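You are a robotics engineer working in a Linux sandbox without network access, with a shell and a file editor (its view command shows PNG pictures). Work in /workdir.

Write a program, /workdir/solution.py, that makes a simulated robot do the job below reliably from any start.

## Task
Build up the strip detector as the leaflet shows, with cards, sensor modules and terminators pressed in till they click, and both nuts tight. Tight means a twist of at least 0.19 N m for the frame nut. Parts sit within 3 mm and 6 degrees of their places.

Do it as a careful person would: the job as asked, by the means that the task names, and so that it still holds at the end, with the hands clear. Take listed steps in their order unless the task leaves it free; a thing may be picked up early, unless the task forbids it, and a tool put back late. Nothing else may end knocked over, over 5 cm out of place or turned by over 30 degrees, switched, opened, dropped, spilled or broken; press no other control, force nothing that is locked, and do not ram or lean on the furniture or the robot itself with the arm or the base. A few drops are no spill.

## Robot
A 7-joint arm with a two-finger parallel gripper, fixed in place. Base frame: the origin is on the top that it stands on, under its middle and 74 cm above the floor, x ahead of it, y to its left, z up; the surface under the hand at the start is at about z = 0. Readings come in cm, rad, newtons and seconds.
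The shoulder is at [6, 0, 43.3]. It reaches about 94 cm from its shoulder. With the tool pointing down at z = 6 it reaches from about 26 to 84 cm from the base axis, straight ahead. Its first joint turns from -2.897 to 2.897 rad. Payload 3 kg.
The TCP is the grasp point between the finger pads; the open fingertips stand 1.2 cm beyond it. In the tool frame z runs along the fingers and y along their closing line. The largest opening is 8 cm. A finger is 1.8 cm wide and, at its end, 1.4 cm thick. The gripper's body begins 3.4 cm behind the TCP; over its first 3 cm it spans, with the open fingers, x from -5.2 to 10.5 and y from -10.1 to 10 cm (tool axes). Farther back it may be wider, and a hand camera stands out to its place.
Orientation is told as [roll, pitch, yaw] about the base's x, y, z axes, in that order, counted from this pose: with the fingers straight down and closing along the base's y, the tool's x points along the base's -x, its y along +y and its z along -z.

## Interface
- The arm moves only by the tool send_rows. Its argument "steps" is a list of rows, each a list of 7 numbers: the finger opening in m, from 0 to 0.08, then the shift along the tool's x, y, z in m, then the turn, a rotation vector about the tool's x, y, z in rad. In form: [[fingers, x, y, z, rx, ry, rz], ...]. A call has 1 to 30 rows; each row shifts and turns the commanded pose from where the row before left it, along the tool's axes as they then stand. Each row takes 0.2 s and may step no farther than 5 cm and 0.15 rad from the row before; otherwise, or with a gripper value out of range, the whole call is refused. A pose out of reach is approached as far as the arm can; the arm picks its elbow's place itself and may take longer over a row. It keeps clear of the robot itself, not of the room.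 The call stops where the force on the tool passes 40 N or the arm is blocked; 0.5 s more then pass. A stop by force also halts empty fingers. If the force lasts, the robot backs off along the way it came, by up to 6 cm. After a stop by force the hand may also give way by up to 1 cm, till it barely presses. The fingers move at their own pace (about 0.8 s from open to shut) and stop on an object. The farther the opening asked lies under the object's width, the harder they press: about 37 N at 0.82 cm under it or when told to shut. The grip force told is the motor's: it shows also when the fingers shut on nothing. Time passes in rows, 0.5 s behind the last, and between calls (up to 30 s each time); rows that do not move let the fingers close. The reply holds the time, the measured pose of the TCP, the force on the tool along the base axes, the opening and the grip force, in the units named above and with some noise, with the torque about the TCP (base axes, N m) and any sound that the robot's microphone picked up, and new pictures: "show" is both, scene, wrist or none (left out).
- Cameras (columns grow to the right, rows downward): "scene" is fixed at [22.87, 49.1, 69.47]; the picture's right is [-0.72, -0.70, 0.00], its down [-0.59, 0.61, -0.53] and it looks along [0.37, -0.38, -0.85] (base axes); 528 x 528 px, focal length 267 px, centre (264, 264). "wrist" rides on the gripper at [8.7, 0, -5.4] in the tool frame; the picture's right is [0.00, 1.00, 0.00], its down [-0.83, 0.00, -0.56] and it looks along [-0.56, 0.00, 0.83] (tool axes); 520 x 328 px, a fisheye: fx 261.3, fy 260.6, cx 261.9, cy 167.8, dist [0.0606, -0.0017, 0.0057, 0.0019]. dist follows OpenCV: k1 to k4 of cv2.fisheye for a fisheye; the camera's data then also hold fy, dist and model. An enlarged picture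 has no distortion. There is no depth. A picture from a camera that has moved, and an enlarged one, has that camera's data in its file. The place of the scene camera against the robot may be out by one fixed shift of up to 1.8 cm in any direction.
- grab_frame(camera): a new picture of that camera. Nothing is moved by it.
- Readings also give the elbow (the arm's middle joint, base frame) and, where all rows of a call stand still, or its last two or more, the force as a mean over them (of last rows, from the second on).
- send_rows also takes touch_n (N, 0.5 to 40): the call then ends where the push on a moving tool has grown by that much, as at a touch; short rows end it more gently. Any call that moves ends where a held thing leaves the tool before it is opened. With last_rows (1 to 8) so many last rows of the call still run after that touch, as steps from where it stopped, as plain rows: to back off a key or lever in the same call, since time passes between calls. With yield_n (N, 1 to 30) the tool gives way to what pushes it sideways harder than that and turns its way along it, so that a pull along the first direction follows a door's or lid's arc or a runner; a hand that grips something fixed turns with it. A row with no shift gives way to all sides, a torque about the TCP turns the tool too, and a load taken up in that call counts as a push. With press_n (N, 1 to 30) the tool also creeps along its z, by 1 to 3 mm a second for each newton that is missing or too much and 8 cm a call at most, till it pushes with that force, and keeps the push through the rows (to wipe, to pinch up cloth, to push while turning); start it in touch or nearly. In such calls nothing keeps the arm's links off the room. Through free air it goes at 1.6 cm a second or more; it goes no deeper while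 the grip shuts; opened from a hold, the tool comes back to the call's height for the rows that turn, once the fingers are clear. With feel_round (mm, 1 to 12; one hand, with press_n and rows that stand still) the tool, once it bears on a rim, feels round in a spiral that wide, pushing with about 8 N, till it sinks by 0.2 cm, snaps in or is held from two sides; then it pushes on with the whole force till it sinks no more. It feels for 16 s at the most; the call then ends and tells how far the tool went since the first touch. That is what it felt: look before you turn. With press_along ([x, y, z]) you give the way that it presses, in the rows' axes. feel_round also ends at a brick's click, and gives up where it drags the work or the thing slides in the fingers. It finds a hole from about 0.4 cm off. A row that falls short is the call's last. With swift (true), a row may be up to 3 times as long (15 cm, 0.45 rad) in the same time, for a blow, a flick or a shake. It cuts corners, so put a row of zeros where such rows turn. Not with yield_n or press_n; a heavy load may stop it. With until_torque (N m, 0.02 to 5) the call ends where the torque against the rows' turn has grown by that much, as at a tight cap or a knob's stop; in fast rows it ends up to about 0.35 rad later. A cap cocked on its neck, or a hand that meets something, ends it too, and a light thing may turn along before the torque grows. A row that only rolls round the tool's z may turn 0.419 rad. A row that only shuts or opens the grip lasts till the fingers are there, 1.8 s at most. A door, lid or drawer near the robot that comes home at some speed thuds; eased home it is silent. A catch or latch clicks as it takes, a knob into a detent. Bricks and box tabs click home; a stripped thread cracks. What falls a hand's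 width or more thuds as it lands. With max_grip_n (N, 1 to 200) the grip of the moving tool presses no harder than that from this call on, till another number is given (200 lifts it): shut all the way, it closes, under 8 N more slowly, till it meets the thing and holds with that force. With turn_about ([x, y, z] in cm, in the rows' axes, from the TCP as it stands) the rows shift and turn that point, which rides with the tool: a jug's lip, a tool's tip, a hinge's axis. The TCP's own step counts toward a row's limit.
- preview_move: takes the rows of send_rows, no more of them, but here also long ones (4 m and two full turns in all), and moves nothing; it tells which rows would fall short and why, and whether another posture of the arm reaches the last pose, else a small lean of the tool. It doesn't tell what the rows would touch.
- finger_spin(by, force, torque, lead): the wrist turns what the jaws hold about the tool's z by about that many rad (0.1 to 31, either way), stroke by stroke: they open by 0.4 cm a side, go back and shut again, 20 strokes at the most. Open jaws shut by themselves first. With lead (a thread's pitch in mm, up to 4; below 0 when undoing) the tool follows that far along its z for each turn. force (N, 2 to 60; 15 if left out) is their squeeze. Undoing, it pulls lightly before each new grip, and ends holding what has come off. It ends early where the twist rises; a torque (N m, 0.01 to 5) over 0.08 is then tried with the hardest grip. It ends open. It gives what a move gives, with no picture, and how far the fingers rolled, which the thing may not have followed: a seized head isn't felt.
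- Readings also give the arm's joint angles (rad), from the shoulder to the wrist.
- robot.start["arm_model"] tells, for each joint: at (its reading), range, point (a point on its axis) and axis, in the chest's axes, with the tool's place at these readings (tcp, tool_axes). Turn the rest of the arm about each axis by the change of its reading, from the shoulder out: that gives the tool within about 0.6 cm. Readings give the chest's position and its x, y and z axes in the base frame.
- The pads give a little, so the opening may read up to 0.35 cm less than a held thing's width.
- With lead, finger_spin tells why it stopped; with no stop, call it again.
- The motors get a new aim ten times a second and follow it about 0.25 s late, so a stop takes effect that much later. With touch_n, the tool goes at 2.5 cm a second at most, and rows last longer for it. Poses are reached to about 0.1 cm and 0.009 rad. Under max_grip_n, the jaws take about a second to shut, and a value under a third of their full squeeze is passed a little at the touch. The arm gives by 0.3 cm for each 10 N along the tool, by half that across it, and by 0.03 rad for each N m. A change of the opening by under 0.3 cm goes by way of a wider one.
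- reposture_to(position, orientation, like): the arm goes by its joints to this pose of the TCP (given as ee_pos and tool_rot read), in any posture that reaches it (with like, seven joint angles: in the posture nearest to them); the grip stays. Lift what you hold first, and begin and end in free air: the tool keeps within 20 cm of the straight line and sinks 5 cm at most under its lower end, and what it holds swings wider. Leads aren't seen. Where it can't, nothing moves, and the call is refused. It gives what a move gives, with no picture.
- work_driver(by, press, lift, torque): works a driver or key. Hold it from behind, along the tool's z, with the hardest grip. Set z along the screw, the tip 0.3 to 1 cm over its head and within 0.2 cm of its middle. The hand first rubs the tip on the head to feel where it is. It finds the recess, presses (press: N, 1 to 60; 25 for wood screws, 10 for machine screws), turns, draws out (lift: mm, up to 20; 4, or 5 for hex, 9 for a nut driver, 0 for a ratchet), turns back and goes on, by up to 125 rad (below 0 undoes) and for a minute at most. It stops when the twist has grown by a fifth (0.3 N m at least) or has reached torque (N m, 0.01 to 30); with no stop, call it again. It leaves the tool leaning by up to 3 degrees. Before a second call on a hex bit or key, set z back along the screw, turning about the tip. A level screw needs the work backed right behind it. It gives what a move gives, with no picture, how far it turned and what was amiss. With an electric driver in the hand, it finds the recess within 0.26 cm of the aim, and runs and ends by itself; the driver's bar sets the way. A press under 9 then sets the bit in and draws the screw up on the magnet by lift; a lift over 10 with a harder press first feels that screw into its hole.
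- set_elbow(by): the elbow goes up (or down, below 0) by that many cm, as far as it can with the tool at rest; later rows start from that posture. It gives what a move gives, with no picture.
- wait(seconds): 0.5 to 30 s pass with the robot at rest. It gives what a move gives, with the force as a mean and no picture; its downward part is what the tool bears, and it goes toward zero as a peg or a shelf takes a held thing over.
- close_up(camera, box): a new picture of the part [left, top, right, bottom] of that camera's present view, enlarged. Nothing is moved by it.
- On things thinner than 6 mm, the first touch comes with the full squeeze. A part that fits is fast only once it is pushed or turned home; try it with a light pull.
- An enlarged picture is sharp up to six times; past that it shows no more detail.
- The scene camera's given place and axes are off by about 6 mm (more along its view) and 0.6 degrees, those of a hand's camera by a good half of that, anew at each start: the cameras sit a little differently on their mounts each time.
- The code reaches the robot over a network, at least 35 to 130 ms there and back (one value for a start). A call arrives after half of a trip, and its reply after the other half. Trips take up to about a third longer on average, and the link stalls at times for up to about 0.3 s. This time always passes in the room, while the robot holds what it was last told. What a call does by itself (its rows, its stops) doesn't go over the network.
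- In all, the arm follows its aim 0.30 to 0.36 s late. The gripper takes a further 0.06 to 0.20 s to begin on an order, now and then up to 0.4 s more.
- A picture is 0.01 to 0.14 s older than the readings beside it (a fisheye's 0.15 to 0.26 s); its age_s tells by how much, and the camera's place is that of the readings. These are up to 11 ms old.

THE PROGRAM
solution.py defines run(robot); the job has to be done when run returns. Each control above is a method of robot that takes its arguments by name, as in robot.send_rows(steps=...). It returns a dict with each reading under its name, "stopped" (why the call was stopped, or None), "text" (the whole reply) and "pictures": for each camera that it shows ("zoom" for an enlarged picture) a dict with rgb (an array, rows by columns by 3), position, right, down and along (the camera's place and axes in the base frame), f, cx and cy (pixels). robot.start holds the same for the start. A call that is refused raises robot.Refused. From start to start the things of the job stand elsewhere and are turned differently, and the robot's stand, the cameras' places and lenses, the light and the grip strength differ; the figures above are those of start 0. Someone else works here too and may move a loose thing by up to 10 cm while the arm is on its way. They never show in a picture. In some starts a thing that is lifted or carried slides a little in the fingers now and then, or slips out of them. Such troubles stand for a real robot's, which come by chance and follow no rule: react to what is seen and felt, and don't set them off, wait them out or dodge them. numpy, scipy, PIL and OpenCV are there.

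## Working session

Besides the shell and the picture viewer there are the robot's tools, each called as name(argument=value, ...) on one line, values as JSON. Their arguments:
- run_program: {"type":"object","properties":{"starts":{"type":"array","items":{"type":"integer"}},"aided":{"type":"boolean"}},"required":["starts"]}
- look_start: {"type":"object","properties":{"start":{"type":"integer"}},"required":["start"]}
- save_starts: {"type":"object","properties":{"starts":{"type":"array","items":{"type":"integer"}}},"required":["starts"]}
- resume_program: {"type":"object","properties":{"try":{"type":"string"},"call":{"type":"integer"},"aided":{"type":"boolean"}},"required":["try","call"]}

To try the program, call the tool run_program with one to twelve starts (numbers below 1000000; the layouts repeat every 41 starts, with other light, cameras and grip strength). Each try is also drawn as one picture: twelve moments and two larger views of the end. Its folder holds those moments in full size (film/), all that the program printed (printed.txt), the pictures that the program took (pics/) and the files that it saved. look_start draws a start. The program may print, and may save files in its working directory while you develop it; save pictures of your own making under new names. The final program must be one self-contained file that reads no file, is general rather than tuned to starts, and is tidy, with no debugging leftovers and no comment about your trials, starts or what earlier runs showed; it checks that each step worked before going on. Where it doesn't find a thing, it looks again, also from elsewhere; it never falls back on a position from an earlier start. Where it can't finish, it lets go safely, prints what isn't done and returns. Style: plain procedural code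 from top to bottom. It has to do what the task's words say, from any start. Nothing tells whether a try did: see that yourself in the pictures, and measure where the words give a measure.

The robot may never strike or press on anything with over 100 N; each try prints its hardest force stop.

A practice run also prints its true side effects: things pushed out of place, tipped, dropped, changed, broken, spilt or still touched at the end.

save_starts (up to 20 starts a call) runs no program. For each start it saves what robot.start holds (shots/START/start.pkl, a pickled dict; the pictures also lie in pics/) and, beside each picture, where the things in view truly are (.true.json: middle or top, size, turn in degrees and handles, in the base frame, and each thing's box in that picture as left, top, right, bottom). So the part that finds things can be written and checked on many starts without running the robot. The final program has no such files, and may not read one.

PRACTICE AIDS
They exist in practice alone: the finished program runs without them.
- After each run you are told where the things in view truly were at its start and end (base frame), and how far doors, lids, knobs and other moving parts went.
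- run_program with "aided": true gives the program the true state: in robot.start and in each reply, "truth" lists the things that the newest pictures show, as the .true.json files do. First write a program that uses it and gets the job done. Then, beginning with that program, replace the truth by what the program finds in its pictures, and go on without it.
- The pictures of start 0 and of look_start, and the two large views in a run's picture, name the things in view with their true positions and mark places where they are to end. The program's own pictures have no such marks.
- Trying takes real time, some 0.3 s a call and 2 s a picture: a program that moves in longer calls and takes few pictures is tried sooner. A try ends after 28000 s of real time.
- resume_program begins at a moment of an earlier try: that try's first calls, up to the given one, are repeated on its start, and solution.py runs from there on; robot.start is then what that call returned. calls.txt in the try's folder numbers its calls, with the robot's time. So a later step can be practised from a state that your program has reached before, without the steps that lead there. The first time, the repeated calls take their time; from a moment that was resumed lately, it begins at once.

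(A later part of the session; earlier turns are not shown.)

```bash
cd /workdir && cat src/a_head.py src/b_models.py src/c_vision.py
```

```text
"""Builds up the strip detector. Lengths are in cm and angles in degrees unless noted."""
import cv2
import numpy as np
from scipy.ndimage import gaussian_filter1d, maximum_filter1d
from scipy.spatial.transform import Rotation

S = {}  # the robot, its last reply, and what has been seen and done so far


class Failed(Exception):
    """A step that could not be done."""


class Lost(Failed):
    """A part that is not where it should be, on the table or in the fingers."""


# ---------------------------------------------------------------- frames and shapes

def frame(position=(0, 0, 0), angles=(0, 0, 0)):
    """A pose as a 4 x 4 matrix, from a position and roll, pitch, yaw."""
    pose = np.eye(4)
    pose[:3, :3] = Rotation.from_euler('xyz', angles, degrees=True).as_matrix()
    pose[:3, 3] = position
    return pose


def angles_of(pose):
    return Rotation.from_matrix(pose[:3, :3]).as_euler('xyz', degrees=True)


def yaw_of(pose):
    return angles_of(pose)[2]


def facing(angle, toward):
    """An angle or its opposite, whichever is nearer to a direction."""
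    return angle + 180 * round((toward - angle) / 180)


def place(pose, points):
    return np.asarray(points, float) @ pose[:3, :3].T + pose[:3, 3]


def nudged(pose, change):
    return pose @ frame(change[:3], change[3:])


def block(u, v, length, width, low, high, corner=0.0):
    """The corners of a box; with equal sides and the largest corner radius, of a cylinder."""
    points = []
    for quarter, (a, b) in enumerate([(1, 1), (-1, 1), (-1, -1), (1, -1)]):
        for t in (quarter + np.linspace(0, 1, 7 if 2 * corner == width else 3 if corner else 1)) * np.pi / 2:
            points += [(u + a * (length / 2 - corner) + corner * np.cos(t),
                        v + b * (width / 2 - corner) + corner * np.sin(t), z) for z in {low, high}]
    return np.array(points)


def drum(u, v, diameter, low, high):
    return block(u, v, diameter, diameter, low, high, diameter / 2)


# ---------------------------------------------------------------- the things
# A thing's own frame has u along its length, v across it and z up from its foot. The hand's frame
# has its origin at the TCP, u pointing away from the camera, v along the closing line and z up.

BOARD = 1.2  # height of the boards that the parts wait on
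SLOTS = [1.6, 0.0, -1.6]
STUDS = [(-8.42, 0), (8.42, 0)]
PLUGS = [(-7.2, -6), (-2.8, -6), (1.6, -6)]
WELL = (6.6, -6)
POCKETS = [(2.1 * k - 5.25, 0) for k in range(6)]
HEXAGON = np.array([(0.75 * np.sin(t), 0.75 * np.cos(t), z) for t in np.arange(6) * np.pi / 3 for z in (2.2, 2.5)])
HANDLE = np.r_[block(0, 0, 2.98, 0.78, 3.1, 4.3), block(0, 0, 2.8, 0.6, 3.0, 4.4)]

# outlines: convex shapes and the colour inside them    solids: what can hide its own outlines
# patch: colour, height, lengths and widths of its look from above    rest: where its foot lies on its board
# grip: height of the TCP, opening to come with, width    push: force (N) that it is put in with
# way: height of its foot where it meets its place, where it has entered, and where the fingers let go
HOUSING = {
    'outlines': [*[(block(u, v, 0.8, 0.8, 5.43, 5.43), 'any') for u in (-6.7, 6.7) for v in SLOTS],
                 (block(0, 0, 12.3, 5.0, 5.4, 5.4), 'any'), (block(0, 0, 20, 6.6, 5.4, 5.4, 0.3), 'any'),
                 (block(0, -5.65, 20, 4.7, 2.2, 2.2, 0.3), 'any'), (drum(*WELL, 1.68, 2.15, 2.15), 'dark'),
                 *[(HEXAGON + [u, v, 0], 'any') for u, v in PLUGS]],
    'solids': [*[block(0, v, 20, 0.8, 0, 5.4) for v in (-2.9, 2.9)], block(0, -5.65, 20, 4.7, 0, 2.15),
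               *[block(u, 0, 3.85, 6.6, 0, 5.4) for u in (-8.075, 8.075)],
               *[drum(*at, 0.6, 5.4, 8.9) for at in STUDS], *[drum(*at, 0.8, 2.5, 3.6) for at in PLUGS]],
    'patch': ('green', 3.5, (18.5, 26), (9, 17))}

PARTS = {
    **{colour + ' card': {
        'outlines': [(block(0, 0, 12.2, 0.2, 0.65, 3.0), colour), (HANDLE, colour)],
        'solids': [block(0, 0, 12.2, 0.2, 0.65, 3.0), HANDLE],
        'patch': (colour, 2.6, (10.5, 15), (0.5, 5.5)), 'rest': 0.3, 'grip': (4.6, 2.4, 0.72),
        'way': (4.75, 4.25, 2.25), 'push': 8} for colour in ('red', 'blue', 'green')},
    'cold plate': {
        'outlines': [(block(0, 0, 19.4, 5.8, 0.8, 0.8, 0.3), 'any'),
                     *[(drum(*at, 0.8, 0.8, 0.8), 'any') for at in STUDS],
                     *[(block(*at, 1.0, 2.6, 0.8, 0.8), 'any') for at in POCKETS]],
        'solids': [block(0, 0, 19.4, 5.8, 0, 0.8)],
        'patch': ('light', 0.8, (17.5, 22), (5, 7.5)), 'rest': 1.9, 'grip': (1.05, 7.2, 5.78),
        'way': (8.9, 8.45, 5.4), 'push': 8},
    'sensor module': {
        'outlines': [(block(0, 0, 1.85, 3.0, 1.57, 1.57), 'blue'), (block(0, 0, 2.0, 4.0, 0.47, 1.52), 'any'),
                     *[(block(0, v, 1.7, 0.25, 1.54, 1.54), 'amber') for v in (-1.765, 1.765)]],
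        'solids': [block(0, 0, 2.0, 4.0, 0.47, 1.52)],
        'patch': ('blue', 1.6, (2.4, 3.7), (1.3, 2.4)), 'rest': 0.75, 'grip': (1.85, 5.2, 3.9),
        'way': (6.22, 6.05, 5.75), 'push': 20},
    'window frame': {
        'outlines': [(block(0, 0, 19.4, 5.8, 0, 1.6, 0.3), 'amber'), (block(0, 0, 13.2, 4.4, 1.6, 1.6), 'any'),
                     *[(drum(*at, 0.7, 1.6, 1.6), 'any') for at in STUDS]],
        'solids': [block(0, 0, 19.4, 5.8, 0, 1.6)],
        'patch': ('amber', 1.0, (17.5, 23), (5, 8.5)), 'rest': 1.2, 'grip': (1.5, 7.2, 5.76),
        'way': (8.9, 8.45, 6.2), 'push': 8},
    'nut': {
        'outlines': [(drum(0, 0, 2.46, 0.5, 1.53), 'red'), (drum(0, 0, 0.66, 1.56, 1.56), 'any')],
        'solids': [drum(0, 0, 1.7, 0, 1.56)],
        'patch': ('red', 1.2, (2.1, 4), (2.0, 3.3)), 'rest': 1.2, 'grip': (1.7, 3.8, 2.4),
        'way': (8.9, 8.65, 8.4), 'push': 5},
    'drying capsule': {
        'outlines': [(drum(0, 0, 1.58, 3.24, 4.0), 'any'), (drum(0, 0, 1.58, 0.1, 3.24), 'amber')],
        'solids': [drum(0, 0, 1.3, 3.24, 4.0)],
        'patch': ('light', 3.8, (1.3, 2.8), (1.2, 2.2)), 'rest': 0.3, 'grip': (3.8, 3.2, 1.48),
        'way': (2.2, 1.8, 0.6), 'push': 6},
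    'terminator': {
        'outlines': [(np.r_[drum(0, 0, 1.29, 1.2, 2.5), drum(0, 0, 0.95, 2.68, 2.68)], 'yellow'),
                     (drum(0, 0, 1.5, 0, 1.2), 'any')],
        'solids': [drum(0, 0, 1.2, 1.2, 2.7)],
        'patch': ('yellow', 2.0, (1.0, 3.3), (0.9, 2.0)), 'rest': 1.2, 'grip': (2.5, 3.0, 1.2),
        'way': (3.6, 3.3, 2.5), 'push': 12}}
ROUND = ('nut', 'drying capsule', 'terminator')
LONG = ('cold plate', 'window frame')


def finger_shapes(opening):
    return [shape for side in (-1, 1) for shape in (
        block(0, side * (opening / 2 + 0.72), 2.0, 1.56, -1.15, 1.0),
        block(0, side * (opening / 2 + 1.3), 2.2, 2.7, 0.6, 2.2),
        block(0, side * (opening / 2 + 2.2), 2.6, 4.4, 2.0, 4.0))]


def finger_model(opening):
    """The light and the dark stripe on the side of each fingertip that faces the camera."""
    return {'solids': [], 'outlines': [(block(-0.9, side * (opening / 2 + out), 0, width, -0.88, 0.65), shade)
                                       for side in (-1, 1) for out, width, shade in ((1.15, 0.48, 'light'), (0.46, 0.9, 'dark'))]}


def corners_of(model):
    return np.vstack([corners for corners, _ in model['outlines']])


def bulk(name, pose):
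    """A part as solids that hide what lies behind it."""
    return [(pose, corners) for corners, _ in PARTS[name]['outlines'][:2]] + [(pose, PARTS[name]['solids'][0])]


# ---------------------------------------------------------------- measuring in pictures

def camera_of(pic):
    """The camera's pose for a picture, corrected for how the camera sits on its mount."""
    pose = np.eye(4)
    left, _, right = np.linalg.svd(np.array([pic['right'], pic['down'], pic['along']]).T)
    pose[:3, :3], pose[:3, 3] = left @ right, pic['position']
    return nudged(pose, S['mount'])


def project(pic, points, camera=None):
    """Pixels (array indices) of points of the base frame."""
    c = place(np.linalg.inv(camera_of(pic) if camera is None else camera), points)
    if 'dist' in pic:
        radius = np.hypot(c[..., 0], c[..., 1]) + 1e-9
        angle = np.arctan2(radius, c[..., 2])
        scale = angle * np.polyval([*pic['dist'][::-1], 1], angle ** 2) / radius
    else:
        scale = 1 / np.maximum(c[..., 2], 0.5)
    return c[..., :2] * scale[..., None] * [pic['f'], pic.get('fy', pic['f'])] + [pic['cx'] - 0.5, pic['cy'] - 0.5]


def tint(rgb, name):
    """How much each pixel has of a colour, about 0 for grey and 1 for the parts of that colour."""
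    r, g, b = np.moveaxis(rgb.astype(np.float32), -1, 0)
    if name in ('light', 'dark'):
        return np.log(r + g + b + 30) * (1 if name == 'light' else -1)
    excess = {'red': lambda: 2.5 * (r - np.maximum(g, b) - np.maximum(g - b, 0)),
              'green': lambda: 4.0 * (g - np.maximum(r, b)),
              'blue': lambda: 4.0 * (b - np.maximum(r, g)),
              'yellow': lambda: 3.0 * (g - b - np.abs(r - g)),
              'amber': lambda: 2.5 * (r - b)}[name]()
    return excess / (r + g + b + 30)


def hidden(points, eye, solids):
    """Which points are covered, seen from the eye, by the boxes round the solids (pose, corners)."""
    covered = np.zeros(len(points), bool)
    for pose, corners in solids:
        back = np.linalg.inv(pose)
        start = place(back, eye)
        ray = place(back, points) - start + 1e-9
        a, b = (corners.min(0) - start) / ray, (corners.max(0) - start) / ray
        enter, leave = np.minimum(a, b).max(1), np.maximum(a, b).min(1)
        covered |= (enter < leave) & (leave > 0) & (enter < 1 - 0.15 / np.linalg.norm(ray, axis=1))
    return covered


def contour(pic, model, pose, solids):
    """Points on a model's visible outlines, with their pixels, outward normals and colours."""
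    eye = camera_of(pic)[:3, 3]
    solids = [*pic['fingers'], *solids, *[(pose, corners) for corners in model['solids']]]
    points, normals, colours = [], [], []
    for corners, colour in model['outlines']:
        pixels = project(pic, place(pose, corners))
        hull = cv2.convexHull(pixels.astype(np.float32), returnPoints=False)[:, 0]
        sides = pixels[np.roll(hull, -1)] - pixels[hull]
        lengths = np.linalg.norm(sides, axis=1) + 1e-9
        ends = np.cumsum(np.sqrt(lengths))
        count = int(np.clip(1.8 * np.sqrt(lengths.sum()), 12, 100))
        along = (np.arange(count) + 0.5) * ends[-1] / count
        k = np.searchsorted(ends, along)
        share = ((ends[k] - along) / np.sqrt(lengths[k]))[:, None]
        points.append(share * corners[hull[k]] + (1 - share) * corners[np.roll(hull, -1)[k]])
        normals.append(sides[k][:, ::-1] * [1, -1] / lengths[k, None])
        colours += [colour] * count
    points, normals, colours = np.vstack(points), np.vstack(normals), np.array(colours)
    pixels = project(pic, place(pose, points))
    keep = np.all((pixels > 4) & (pixels < np.array(pic['rgb'].shape[1::-1]) - 5), axis=1)
    keep &= ~hidden(place(pose, points), eye, solids)
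    return points[keep], pixels[keep], normals[keep], colours[keep]


def edge_strength(pic, pixels, normals, colours, span):
    """For each point, how sharply the picture changes at each pixel along its normal."""
    steps, across = np.arange(-span, span + 1), np.arange(-2, 3)
    tangents = normals[:, ::-1] * [1, -1]
    at = (pixels[:, None, None] + steps[:, None, None] * normals[:, None, None]
          + across[:, None] * tangents[:, None, None]).reshape(len(pixels), -1, 2).astype(np.float32)
    rgb = cv2.remap(pic['rgb'].astype(np.float32), at, None, cv2.INTER_LINEAR, borderMode=cv2.BORDER_REPLICATE)
    rgb = rgb.reshape(len(pixels), len(steps), len(across), 3).mean(2)
    slope = gaussian_filter1d(rgb, 1.0, axis=1, order=1, mode='nearest')
    level = gaussian_filter1d(rgb.mean(2), 2.0, axis=1, mode='nearest') + 15
    strength = np.linalg.norm(slope, axis=2) / level
    for colour in set(colours) - {'any'}:
        rows = colours == colour
        if colour in ('light', 'dark'):
            strength[rows] *= slope[rows].sum(2) * (-1 if colour == 'light' else 1) > 0
        else:
            strength[rows] = np.maximum(0, -gaussian_filter1d(tint(rgb[rows], colour), 1.0, axis=1, order=1))
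    return strength


def leverage(pic, points, normals, pose, of_mount=False):
    """How many pixels each point moves along its normal for a unit change of the pose (or mount)."""
    camera, world = camera_of(pic), place(pose, points)
    moved = [project(pic, world, nudged(camera, d)) if of_mount else project(pic, place(nudged(pose, d), points), camera)
             for d in np.eye(6) * 0.01]
    return ((np.array(moved) - project(pic, world, camera)) * normals).sum(2).T / 0.01


def pixel_size(pic, points):
    return np.linalg.norm(points - pic['position'], axis=1) / pic['f']


def search(pic, model, pose, reach, solids):
    """The pose within reach (u, v, z, roll, pitch, yaw) whose outlines lie best on edges."""
    points, pixels, normals, colours = contour(pic, model, pose, solids)
    if len(points) < 10:
        return pose
    lever = leverage(pic, points, normals, pose)
    sweep = np.percentile(np.abs(lever), 90, axis=0) * reach
    counts = np.clip(np.ceil(sweep / 2), 0, 12).astype(int)
    grid = np.stack(np.meshgrid(*[np.linspace(-r, r, 2 * n + 1) for r, n in zip(reach, counts)]), -1).reshape(-1, 6)
    span = int(min((np.abs(lever) @ reach).max(), 200)) + 4
    strength = edge_strength(pic, pixels, normals, colours, span)
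    slack = max(1.0, 0.5 * (sweep / np.maximum(counts, 1)).max())
    score = maximum_filter1d(strength / (strength + 0.05), 2 * int(slack) + 1, axis=1)
    score = gaussian_filter1d(score, slack, axis=1)
    score -= score.mean(1, keepdims=True)
    offsets = np.clip(np.rint(grid @ lever.T).astype(int) + span, 0, 2 * span)
    total = score[np.arange(len(points)), offsets].mean(1)
    total -= 0.01 * ((grid / np.maximum(reach, 1e-6)) ** 2).sum(1)
    return nudged(pose, grid[total.argmax()])


def match(pic, model, pose, solids, window):
    """Outline points, their normals, and the pixel offsets to the edges near them (nan for none)."""
    points, pixels, normals, colours = contour(pic, model, pose, solids)
    if not len(points):
        return points, normals, np.zeros(0)
    width = np.maximum(1.5, window / pixel_size(pic, place(pose, points)))[:, None]
    span = int(2 * width.max()) + 4
    strength = edge_strength(pic, pixels, normals, colours, span)
    before, here, after = strength[:, :-2], strength[:, 1:-1], strength[:, 2:]
    steps = np.arange(1 - span, span)
    merit = np.sqrt(here) * np.exp(-0.5 * (steps / width) ** 2)
    merit *= (here >= before) & (here > after) & (here > 0.018) & (np.abs(steps) <= 2 * width)
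    at = np.arange(len(points)), merit.argmax(1)
    offsets = steps[at[1]] + 0.5 * (after[at] - before[at]) / np.maximum(2 * here[at] - before[at] - after[at], 1e-9)
    return points, normals, np.where(merit[at] > 0, offsets, np.nan)


def solve(lever, offsets, spread, drift, noise):
    """Robust least squares for a change that undoes the offsets, given the spread of each unknown."""
    change = np.zeros(len(spread))
    for _ in range(6):
        weight = min(1, 25 / max(len(offsets), 1)) / (noise ** 2 + (offsets - lever @ change) ** 2)
        prior = 1 / np.maximum(spread, 1e-5) ** 2
        change = np.linalg.solve((lever.T * weight) @ lever + np.diag(prior), (lever.T * weight) @ offsets - prior * drift)
    return change


def fit(pic, model, pose, reach, solids=(), spread=None):
    """Fits a model to a picture. Gives its pose and the share of its outlines that were seen there."""
    reach = np.array(reach, float)
    spread = reach if spread is None else np.array(spread, float)
    first, pose = pose, search(pic, model, pose, reach, solids)
    for window in (0.1, 0.06, 0.04, 0.04):
        points, normals, offsets = match(pic, model, pose, solids, window)
        found = np.isfinite(offsets)
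        if found.sum() < 10:
            return first, 0.0
        size = pixel_size(pic, place(pose, points))
        noise = np.maximum(0.02, 0.4 * size)
        drift = np.linalg.inv(first) @ pose
        lever = leverage(pic, points, normals, pose) * size[:, None]
        pose = nudged(pose, solve(lever[found], (offsets * size)[found], spread,
                                  np.r_[drift[:3, 3], angles_of(drift)], noise[found]))
    return pose, np.mean(np.abs(offsets * size) < 2.5 * noise)


def calibrate(views, housing):
    """Finds how the camera sits, from views (picture, model, fitted pose) of the fingers and the housing."""
    edges = []
    for pic, model, pose in views:
        points, normals, offsets = match(pic, model, pose, (), 0.04)
        found = np.isfinite(offsets)
        pixels = project(pic, place(pose, points)) + offsets[:, None] * normals
        edges.append((pic, model is HOUSING, points[found], normals[found], pixels[found]))
    for noise in (0.1, 0.02, 0.02, 0.02):
        levers, offsets = [], []
        for pic, of_housing, points, normals, pixels in edges:
            pose = housing if of_housing else pic['hand']
            size = pixel_size(pic, place(pose, points)) * (1 if of_housing else 2)
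            levers.append(size[:, None] * np.c_[leverage(pic, points, normals, pose) * of_housing,
                                                leverage(pic, points, normals, pose, of_mount=True)])
            offsets.append(size * ((pixels - project(pic, place(pose, points))) * normals).sum(1))
        change = solve(np.vstack(levers), np.concatenate(offsets), np.array([5, 5, 0, 0, 0, 20, 2, 2, 2, 0.5, 0.5, 0.5]),
                       np.r_[np.zeros(6), S['mount']], noise)
        housing, S['mount'] = nudged(housing, change[:6]), S['mount'] + change[6:]
    return housing


def patches(pic, patch, foot):
    """Where a picture shows patches of a thing's colour and size: x, y, angle of the long side, clearness."""
    colour, height, lengths, widths = patch
    cell, corner = 0.2, np.array([8.0, -35.0])
    grid = np.stack(np.meshgrid(np.arange(450), np.arange(520)), -1) * cell + corner
    pixels = project(pic, np.dstack([grid, np.full(grid.shape[:2], foot + height)])).astype(np.float32)
    level = cv2.GaussianBlur(tint(cv2.remap(pic['rgb'], pixels, None, cv2.INTER_LINEAR), colour), (0, 0), 0.7)
    groups = []
    for limit in np.arange(5.0, 6.7, 0.05) if colour == 'light' else np.linspace(-0.2, 1.0, 33) ** 3 + np.linspace(-0.06, 0.3, 33):
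        for border in cv2.findContours((level > limit).astype(np.uint8), cv2.RETR_LIST, cv2.CHAIN_APPROX_NONE)[0]:
            if len(border) * cell < 1.2 * lengths[0]:
                continue
            centre, (a, b), angle = cv2.minAreaRect(border)
            length, width = (max(a, b) + 1) * cell, (min(a, b) + 1) * cell
            filled = cv2.contourArea(border, oriented=True) < -0.2 * a * b
            if filled and lengths[0] < length < lengths[1] and widths[0] < width < widths[1]:
                spot = np.r_[np.array(centre) * cell + corner, angle + 90 * (b > a)]
                near = [group for group in groups if np.hypot(*(group[0] - spot)[:2]) < 0.5 + 0.05 * length]
                if near:
                    near[0].append(spot)
                else:
                    groups.append([spot])
    return [np.r_[group[len(group) // 2], len(group)] for group in groups if len(group) > 1]
```

```bash
cd /workdir && cat src/d_motion.py src/e_look.py
```

```text
# ---------------------------------------------------------------- moving

TOOL = np.diag([-1.0, 1.0, -1.0, 1.0])  # the tool's axes in the hand's frame
TRAVEL = 15.0  # height of the TCP at which a held part clears the housing
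HIGH = 40.0  # height of the TCP at which the hand clears the leaflet


def hand():
    return frame(S['reply']['ee_pos'], np.degrees(S['reply']['tool_rot']))


def reading():
    """The hand's x, y, z, roll, pitch and yaw, with the yaw counted as far as the wrist is wound."""
    now = np.r_[S['reply']['ee_pos'], np.degrees(S['reply']['tool_rot'])]
    wound = np.degrees(np.dot(S['reply']['joint angles'], [1, 0, 1, 0, -1, 0, -1]))
    now[5] += 360 * round((wound - now[5]) / 360)
    return now


def take_reply(reply):
    S['reply'] = reply
    S['clicked'] |= any(sound in reply['text'].partition('heard:')[2] for sound in ('snap', 'click'))


def restart_aim():
    """Takes the measured pose for the commanded one, after the robot has chosen its own way."""
    S['aim'], S['doubt'] = reading(), 0.4


def drive(goal, step=4.0, hold=0, **options):
    """Moves in a straight line to x, y, z, roll, pitch, yaw. Tells whether nothing stopped the hand."""
    start, way = S['aim'], goal - S['aim']
    count = int(np.ceil(max(np.linalg.norm(way[:3]) / step, np.linalg.norm(way[3:]) / 8, 0.5)))
    tools = [frame(at[:3], at[3:]) @ TOOL for at in np.linspace(start, goal, count + 1)]
    changes = [np.linalg.inv(a) @ b for a, b in zip(tools, tools[1:])] + [np.eye(4)] * hold
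    rows = np.array([[S['fingers'] / 100, *c[:3, 3] / 100, *Rotation.from_matrix(c[:3, :3]).as_rotvec()] for c in changes])
    for first in range(0, len(rows), 30):
        take_reply(S['robot'].send_rows(steps=rows[first:first + 30].round(8).tolist(), **options))
        if S['reply']['stopped']:
            goal = start + way * np.clip((reading() - start)[:3] @ way[:3] / (way[:3] @ way[:3] + 1e-9), 0, 1)
            break
    error = reading() - goal
    S['aim'] = goal + error * np.where(np.abs(error) > [0.35, 0.35, 0.35, 1.5, 1.5, 1.5], 1, S['doubt'])
    S['doubt'] = max(0.05, S['doubt'] / (1 + S['doubt']))
    if S['held'] and S['reply']['opening'] < PARTS[S['held']]['grip'][2] - 0.45:
        name, S['held'] = S['held'], None
        raise Lost(f'the {name} slipped out of the fingers')
    return not S['reply']['stopped']


def move(pose, **options):
    goal = np.r_[pose[:3, 3], angles_of(pose)]
    goal[5] += 360 * round((S['aim'][5] - goal[5]) / 360)
    return drive(goal, **options)


def lift_to(z, **options):
    """Moves straight up or down."""
    return drive(np.r_[S['aim'][:2], z, S['aim'][3:]], **options)


def raised(pose, z):
    return frame((*pose[:2, 3], z), angles_of(pose))


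def travel(pose):
    """Goes to a pose by way of a height that clears the work, and comes to rest there."""
    goal = np.r_[pose[:2, 3], max(pose[2, 3], TRAVEL), angles_of(pose)]
    goal[5] = (goal[5] + 90) % 360 - 90
    if S['aim'][2] < TRAVEL - 0.5:
        lift_to(TRAVEL)
    if drive(goal, hold=2 * int(pose[2, 3] >= TRAVEL)) and pose[2, 3] < TRAVEL:
        move(pose, step=2.0, hold=2)
    if np.linalg.norm(hand()[:3, 3] - pose[:3, 3]) > 1.5:
        raise Failed('the arm could not get to a place')


def set_fingers(opening):
    S['fingers'] = opening
    drive(S['aim'])


# ---------------------------------------------------------------- looking

STATIONS = [frame((x, y, HIGH), (0, 15, yaw)) for x, y, yaw in [
    (55, 31, 120), (40, 9, 110), (62, 38, 135), (50, 0, 90), (45, 35, 45), (66, 14, 90)]]
GROUND = [(np.eye(4), block(50, 20, 300, 300, -1, BOARD))]


def picture(points=None, margin=1.0):
    """A picture from the wrist camera; with points, one enlarged to show them with a margin."""
    if points is None:
        pic = S['robot'].grab_frame(camera='wrist')['pictures']['wrist']
    else:
        camera = nudged(hand() @ S['eye'], S['mount'])
        pixels, size = project(S['lens'], points, camera), np.array(S['lens']['rgb'].shape[1::-1])
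        low, high = np.clip([pixels.min(0), pixels.max(0)], 0, size)
        extra = margin * S['lens']['f'] / np.linalg.norm(points.mean(0) - camera[:3, 3])
        half = int(np.clip((high - low).max() / 2 + extra, 43, size[1] / 2))
        middle = np.clip((low + high) / 2, half, size - half).astype(int)
        pic = S['robot'].close_up(camera='wrist', box=np.r_[middle - half, middle + half].tolist())['pictures']['zoom']
    return {**pic, 'hand': hand(), 'fingers': [(hand(), shape) for shape in finger_shapes(S['reply']['opening'])]}


def in_the_way(but=None):
    """The held part and the parts built in, as solids."""
    poses = [(name, S['housing'] @ pose) for name, pose in S['built'] if pose is not but]
    if S['held']:
        poses.append((S['held'], hand() @ S['grip']))
    return [solid for name, pose in poses for solid in bulk(name, pose)]


def viewpoint(point, yaw, lean, distance, forward):
    """The hand's pose that has a point at a distance from the camera, some degrees toward the fingers."""
    ray = distance * np.array([np.sin(np.radians(forward)), 0, -np.cos(np.radians(forward))])
    return frame(point, (0, lean, yaw)) @ frame(-S['eye'][:3, 3] - ray)


def confirm_housing(spot):
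    """The housing's pose, if a closer look shows it at a spot, either way round."""
    seeds = [frame((*spot[:2], 0), (0, 0, spot[2] + turn)) @ frame((0, 1.75, 0)) for turn in (0, 180)]
    pic = picture(place(seeds[0], corners_of(HOUSING)), 4)
    fits = []
    for S['housing'] in seeds:
        S['housing'], _ = fit(pic, HOUSING, S['housing'], [2.5, 2.5, 0, 0, 0, 7], in_the_way())
        fits.append(fit(pic, HOUSING, S['housing'], [0.4, 0.4, 0, 0, 0, 1], in_the_way(), [1, 1, 1, 1, 1, 2]))
    pose, quality = max(fits, key=lambda found: found[1])
    return frame((*pose[:2, 3], 0), (0, 0, yaw_of(pose))) if quality > 0.5 else None


def confirm_part(name, spot):
    """A loose part's pose, if a closer look shows it at a spot."""
    part = PARTS[name]
    seed = frame((*spot[:2], part['rest']), (0, 0, spot[2] + 90 * (name == 'sensor module')))
    if any(built == name and np.hypot(*(S['housing'] @ pose - seed)[:2, 3]) < 4 for built, pose in S['built']):
        return None
    turn = 0 if name in ROUND else 6
    pic = picture(place(seed, corners_of(part)), 2)
    pose, quality = fit(pic, part, seed, [1, 1, 0, 0, 0, turn], GROUND, [1, 1, 0.05, 3 * ('card' in name), 0, turn])
    return pose if quality > 0.45 else None


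def survey(wanted):
    """Looks over the table from one place after another till the wanted things (name: number) are found.

    A thing counts when two places show its colour at the same spot, which the leaflet's pictures
    don't, and when its outlines fit there."""
    earlier = {name: [] for name in wanted}
    S['seen'].update({name: [] for name in wanted})
    for station in STATIONS:
        missing = [name for name in wanted if len(S['seen'][name]) < wanted[name]]
        if not missing:
            return
        travel(station)
        pic = picture()
        for name in missing:
            model, seen = PARTS.get(name, HOUSING), S['seen'][name]
            spots = patches(pic, model['patch'], model.get('rest', 0))
            near = 1.2 + 0.06 * model['patch'][2][0]
            support = [max([other[3] + spot[3] for other in earlier[name] if np.hypot(*(other - spot)[:2]) < near],
                           default=0) for spot in spots]
            for k in np.argsort(support)[::-1][:wanted[name] + 3]:
                new = all(np.hypot(*(pose[:2, 3] - spots[k][:2])) > 1.5 for pose in seen)
                if support[k] and new and len(seen) < wanted[name]:
                    pose = confirm_housing(spots[k]) if model is HOUSING else confirm_part(name, spots[k])
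                    seen += [] if pose is None else [pose]
            earlier[name] += spots


def find_housing():
    survey({'housing': 1})
    if not S['seen']['housing']:
        raise Failed('the housing was not found')
    S['housing'] = S['seen']['housing'][0]


def view_of_fingers():
    """Finds roughly how the camera sits from a view of the fingertips, and gives that view."""
    set_fingers(4.0)
    for station in STATIONS:
        travel(station)
        model = finger_model(S['reply']['opening'])
        pic = {**picture(place(hand(), corners_of(model))), 'fingers': []}
        pose, quality = fit(pic, model, hand(), [1.2, 1.2, 1.2, 0, 0, 0], spread=[2, 2, 2, 0.5, 0.5, 0.5])
        if quality > 0.5:
            calibrate([(pic, model, pose)], np.eye(4))
            return pic, model, fit(pic, model, hand(), [0] * 6, spread=[2, 2, 2, 0.5, 0.5, 0.5])[0]
    raise Failed('the fingers could not be made out in the pictures')


def views_of_housing():
    """Views of the empty housing from four sides, all with the housing in one place."""
    for _ in range(3):
        views = []
        for turn, lean, distance, forward in [(90, 20, 22, 20), (180, 0, 19, 22), (90, -10, 17, 34), (0, 0, 17, 22)]:
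            travel(viewpoint(place(S['housing'], (0, 0, 5.4)), yaw_of(S['housing']) + turn, lean, distance, forward))
            pic = picture(place(S['housing'], corners_of(HOUSING)))
            pose, quality = fit(pic, HOUSING, S['housing'], [0.7, 0.7, 0, 0, 0, 1.5], spread=[1, 1, 1, 1, 1, 2])
            if quality < 0.55:
                break
            views.append((pic, HOUSING, pose))
        else:
            return views
        find_housing()
    raise Failed('the housing could not be measured')


def slots_by_colour(views):
    """Which slot is marked with each card's colour."""
    slots = {}
    for colour in ('red', 'blue', 'green'):
        levels = [[tint(cv2.getRectSubPix(pic['rgb'], (5, 5), tuple(project(pic, place(pose, (u, v, 5.43))))), colour).mean()
                   for v in SLOTS] for pic, _, pose in views for u in (-6.7, 6.7)]
        slots[colour] = SLOTS[np.median(levels, axis=0).argmax()]
    if len(set(slots.values())) < 3:
        raise Failed('the colour marks of the slots could not be read')
    return slots


def measure_housing():
    """Measures anew where the housing stands, and the cold plate on it. Tells whether they were seen."""
    pic = picture(place(S['housing'], corners_of(HOUSING)))
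    pose, quality = fit(pic, HOUSING, S['housing'], [0.7, 0.7, 0, 0, 0, 2.5], in_the_way(), [1, 1, 0, 0, 0, 3])
    if quality < 0.5:
        return False
    S['housing'] = pose
    if S['held'] == 'sensor module':
        plate = dict(S['built'])['cold plate']
        pose, quality = fit(pic, PARTS['cold plate'], pose @ plate, [0.2, 0.2, 0, 0, 0, 1], in_the_way(plate), [1, 1, 0, 0, 0, 2])
        plate[:] = np.linalg.inv(S['housing']) @ pose
    return quality >= 0.5


def measure_held():
    """Measures how the part sits in the fingers; it may have slid or tipped since it was gripped."""
    name = S['held']
    small = name in ROUND or name == 'sensor module'
    spread = [0.1, 0.3, 0.5, 0.5, 1.5, 0 if name in ROUND else 1] if small else [0.5, 0.3, 0.5, 0.5, 5, 1]
    seed = hand() @ S['first grip']
    pic = picture(place(seed, corners_of(PARTS[name])))
    pose, quality = fit(pic, PARTS[name], seed, [0.2, 0.1, 0.7, 0, 0 if small else 5, 0], (), spread)
    if quality > 0.4:
        S['grip'] = np.linalg.inv(hand()) @ pose
```

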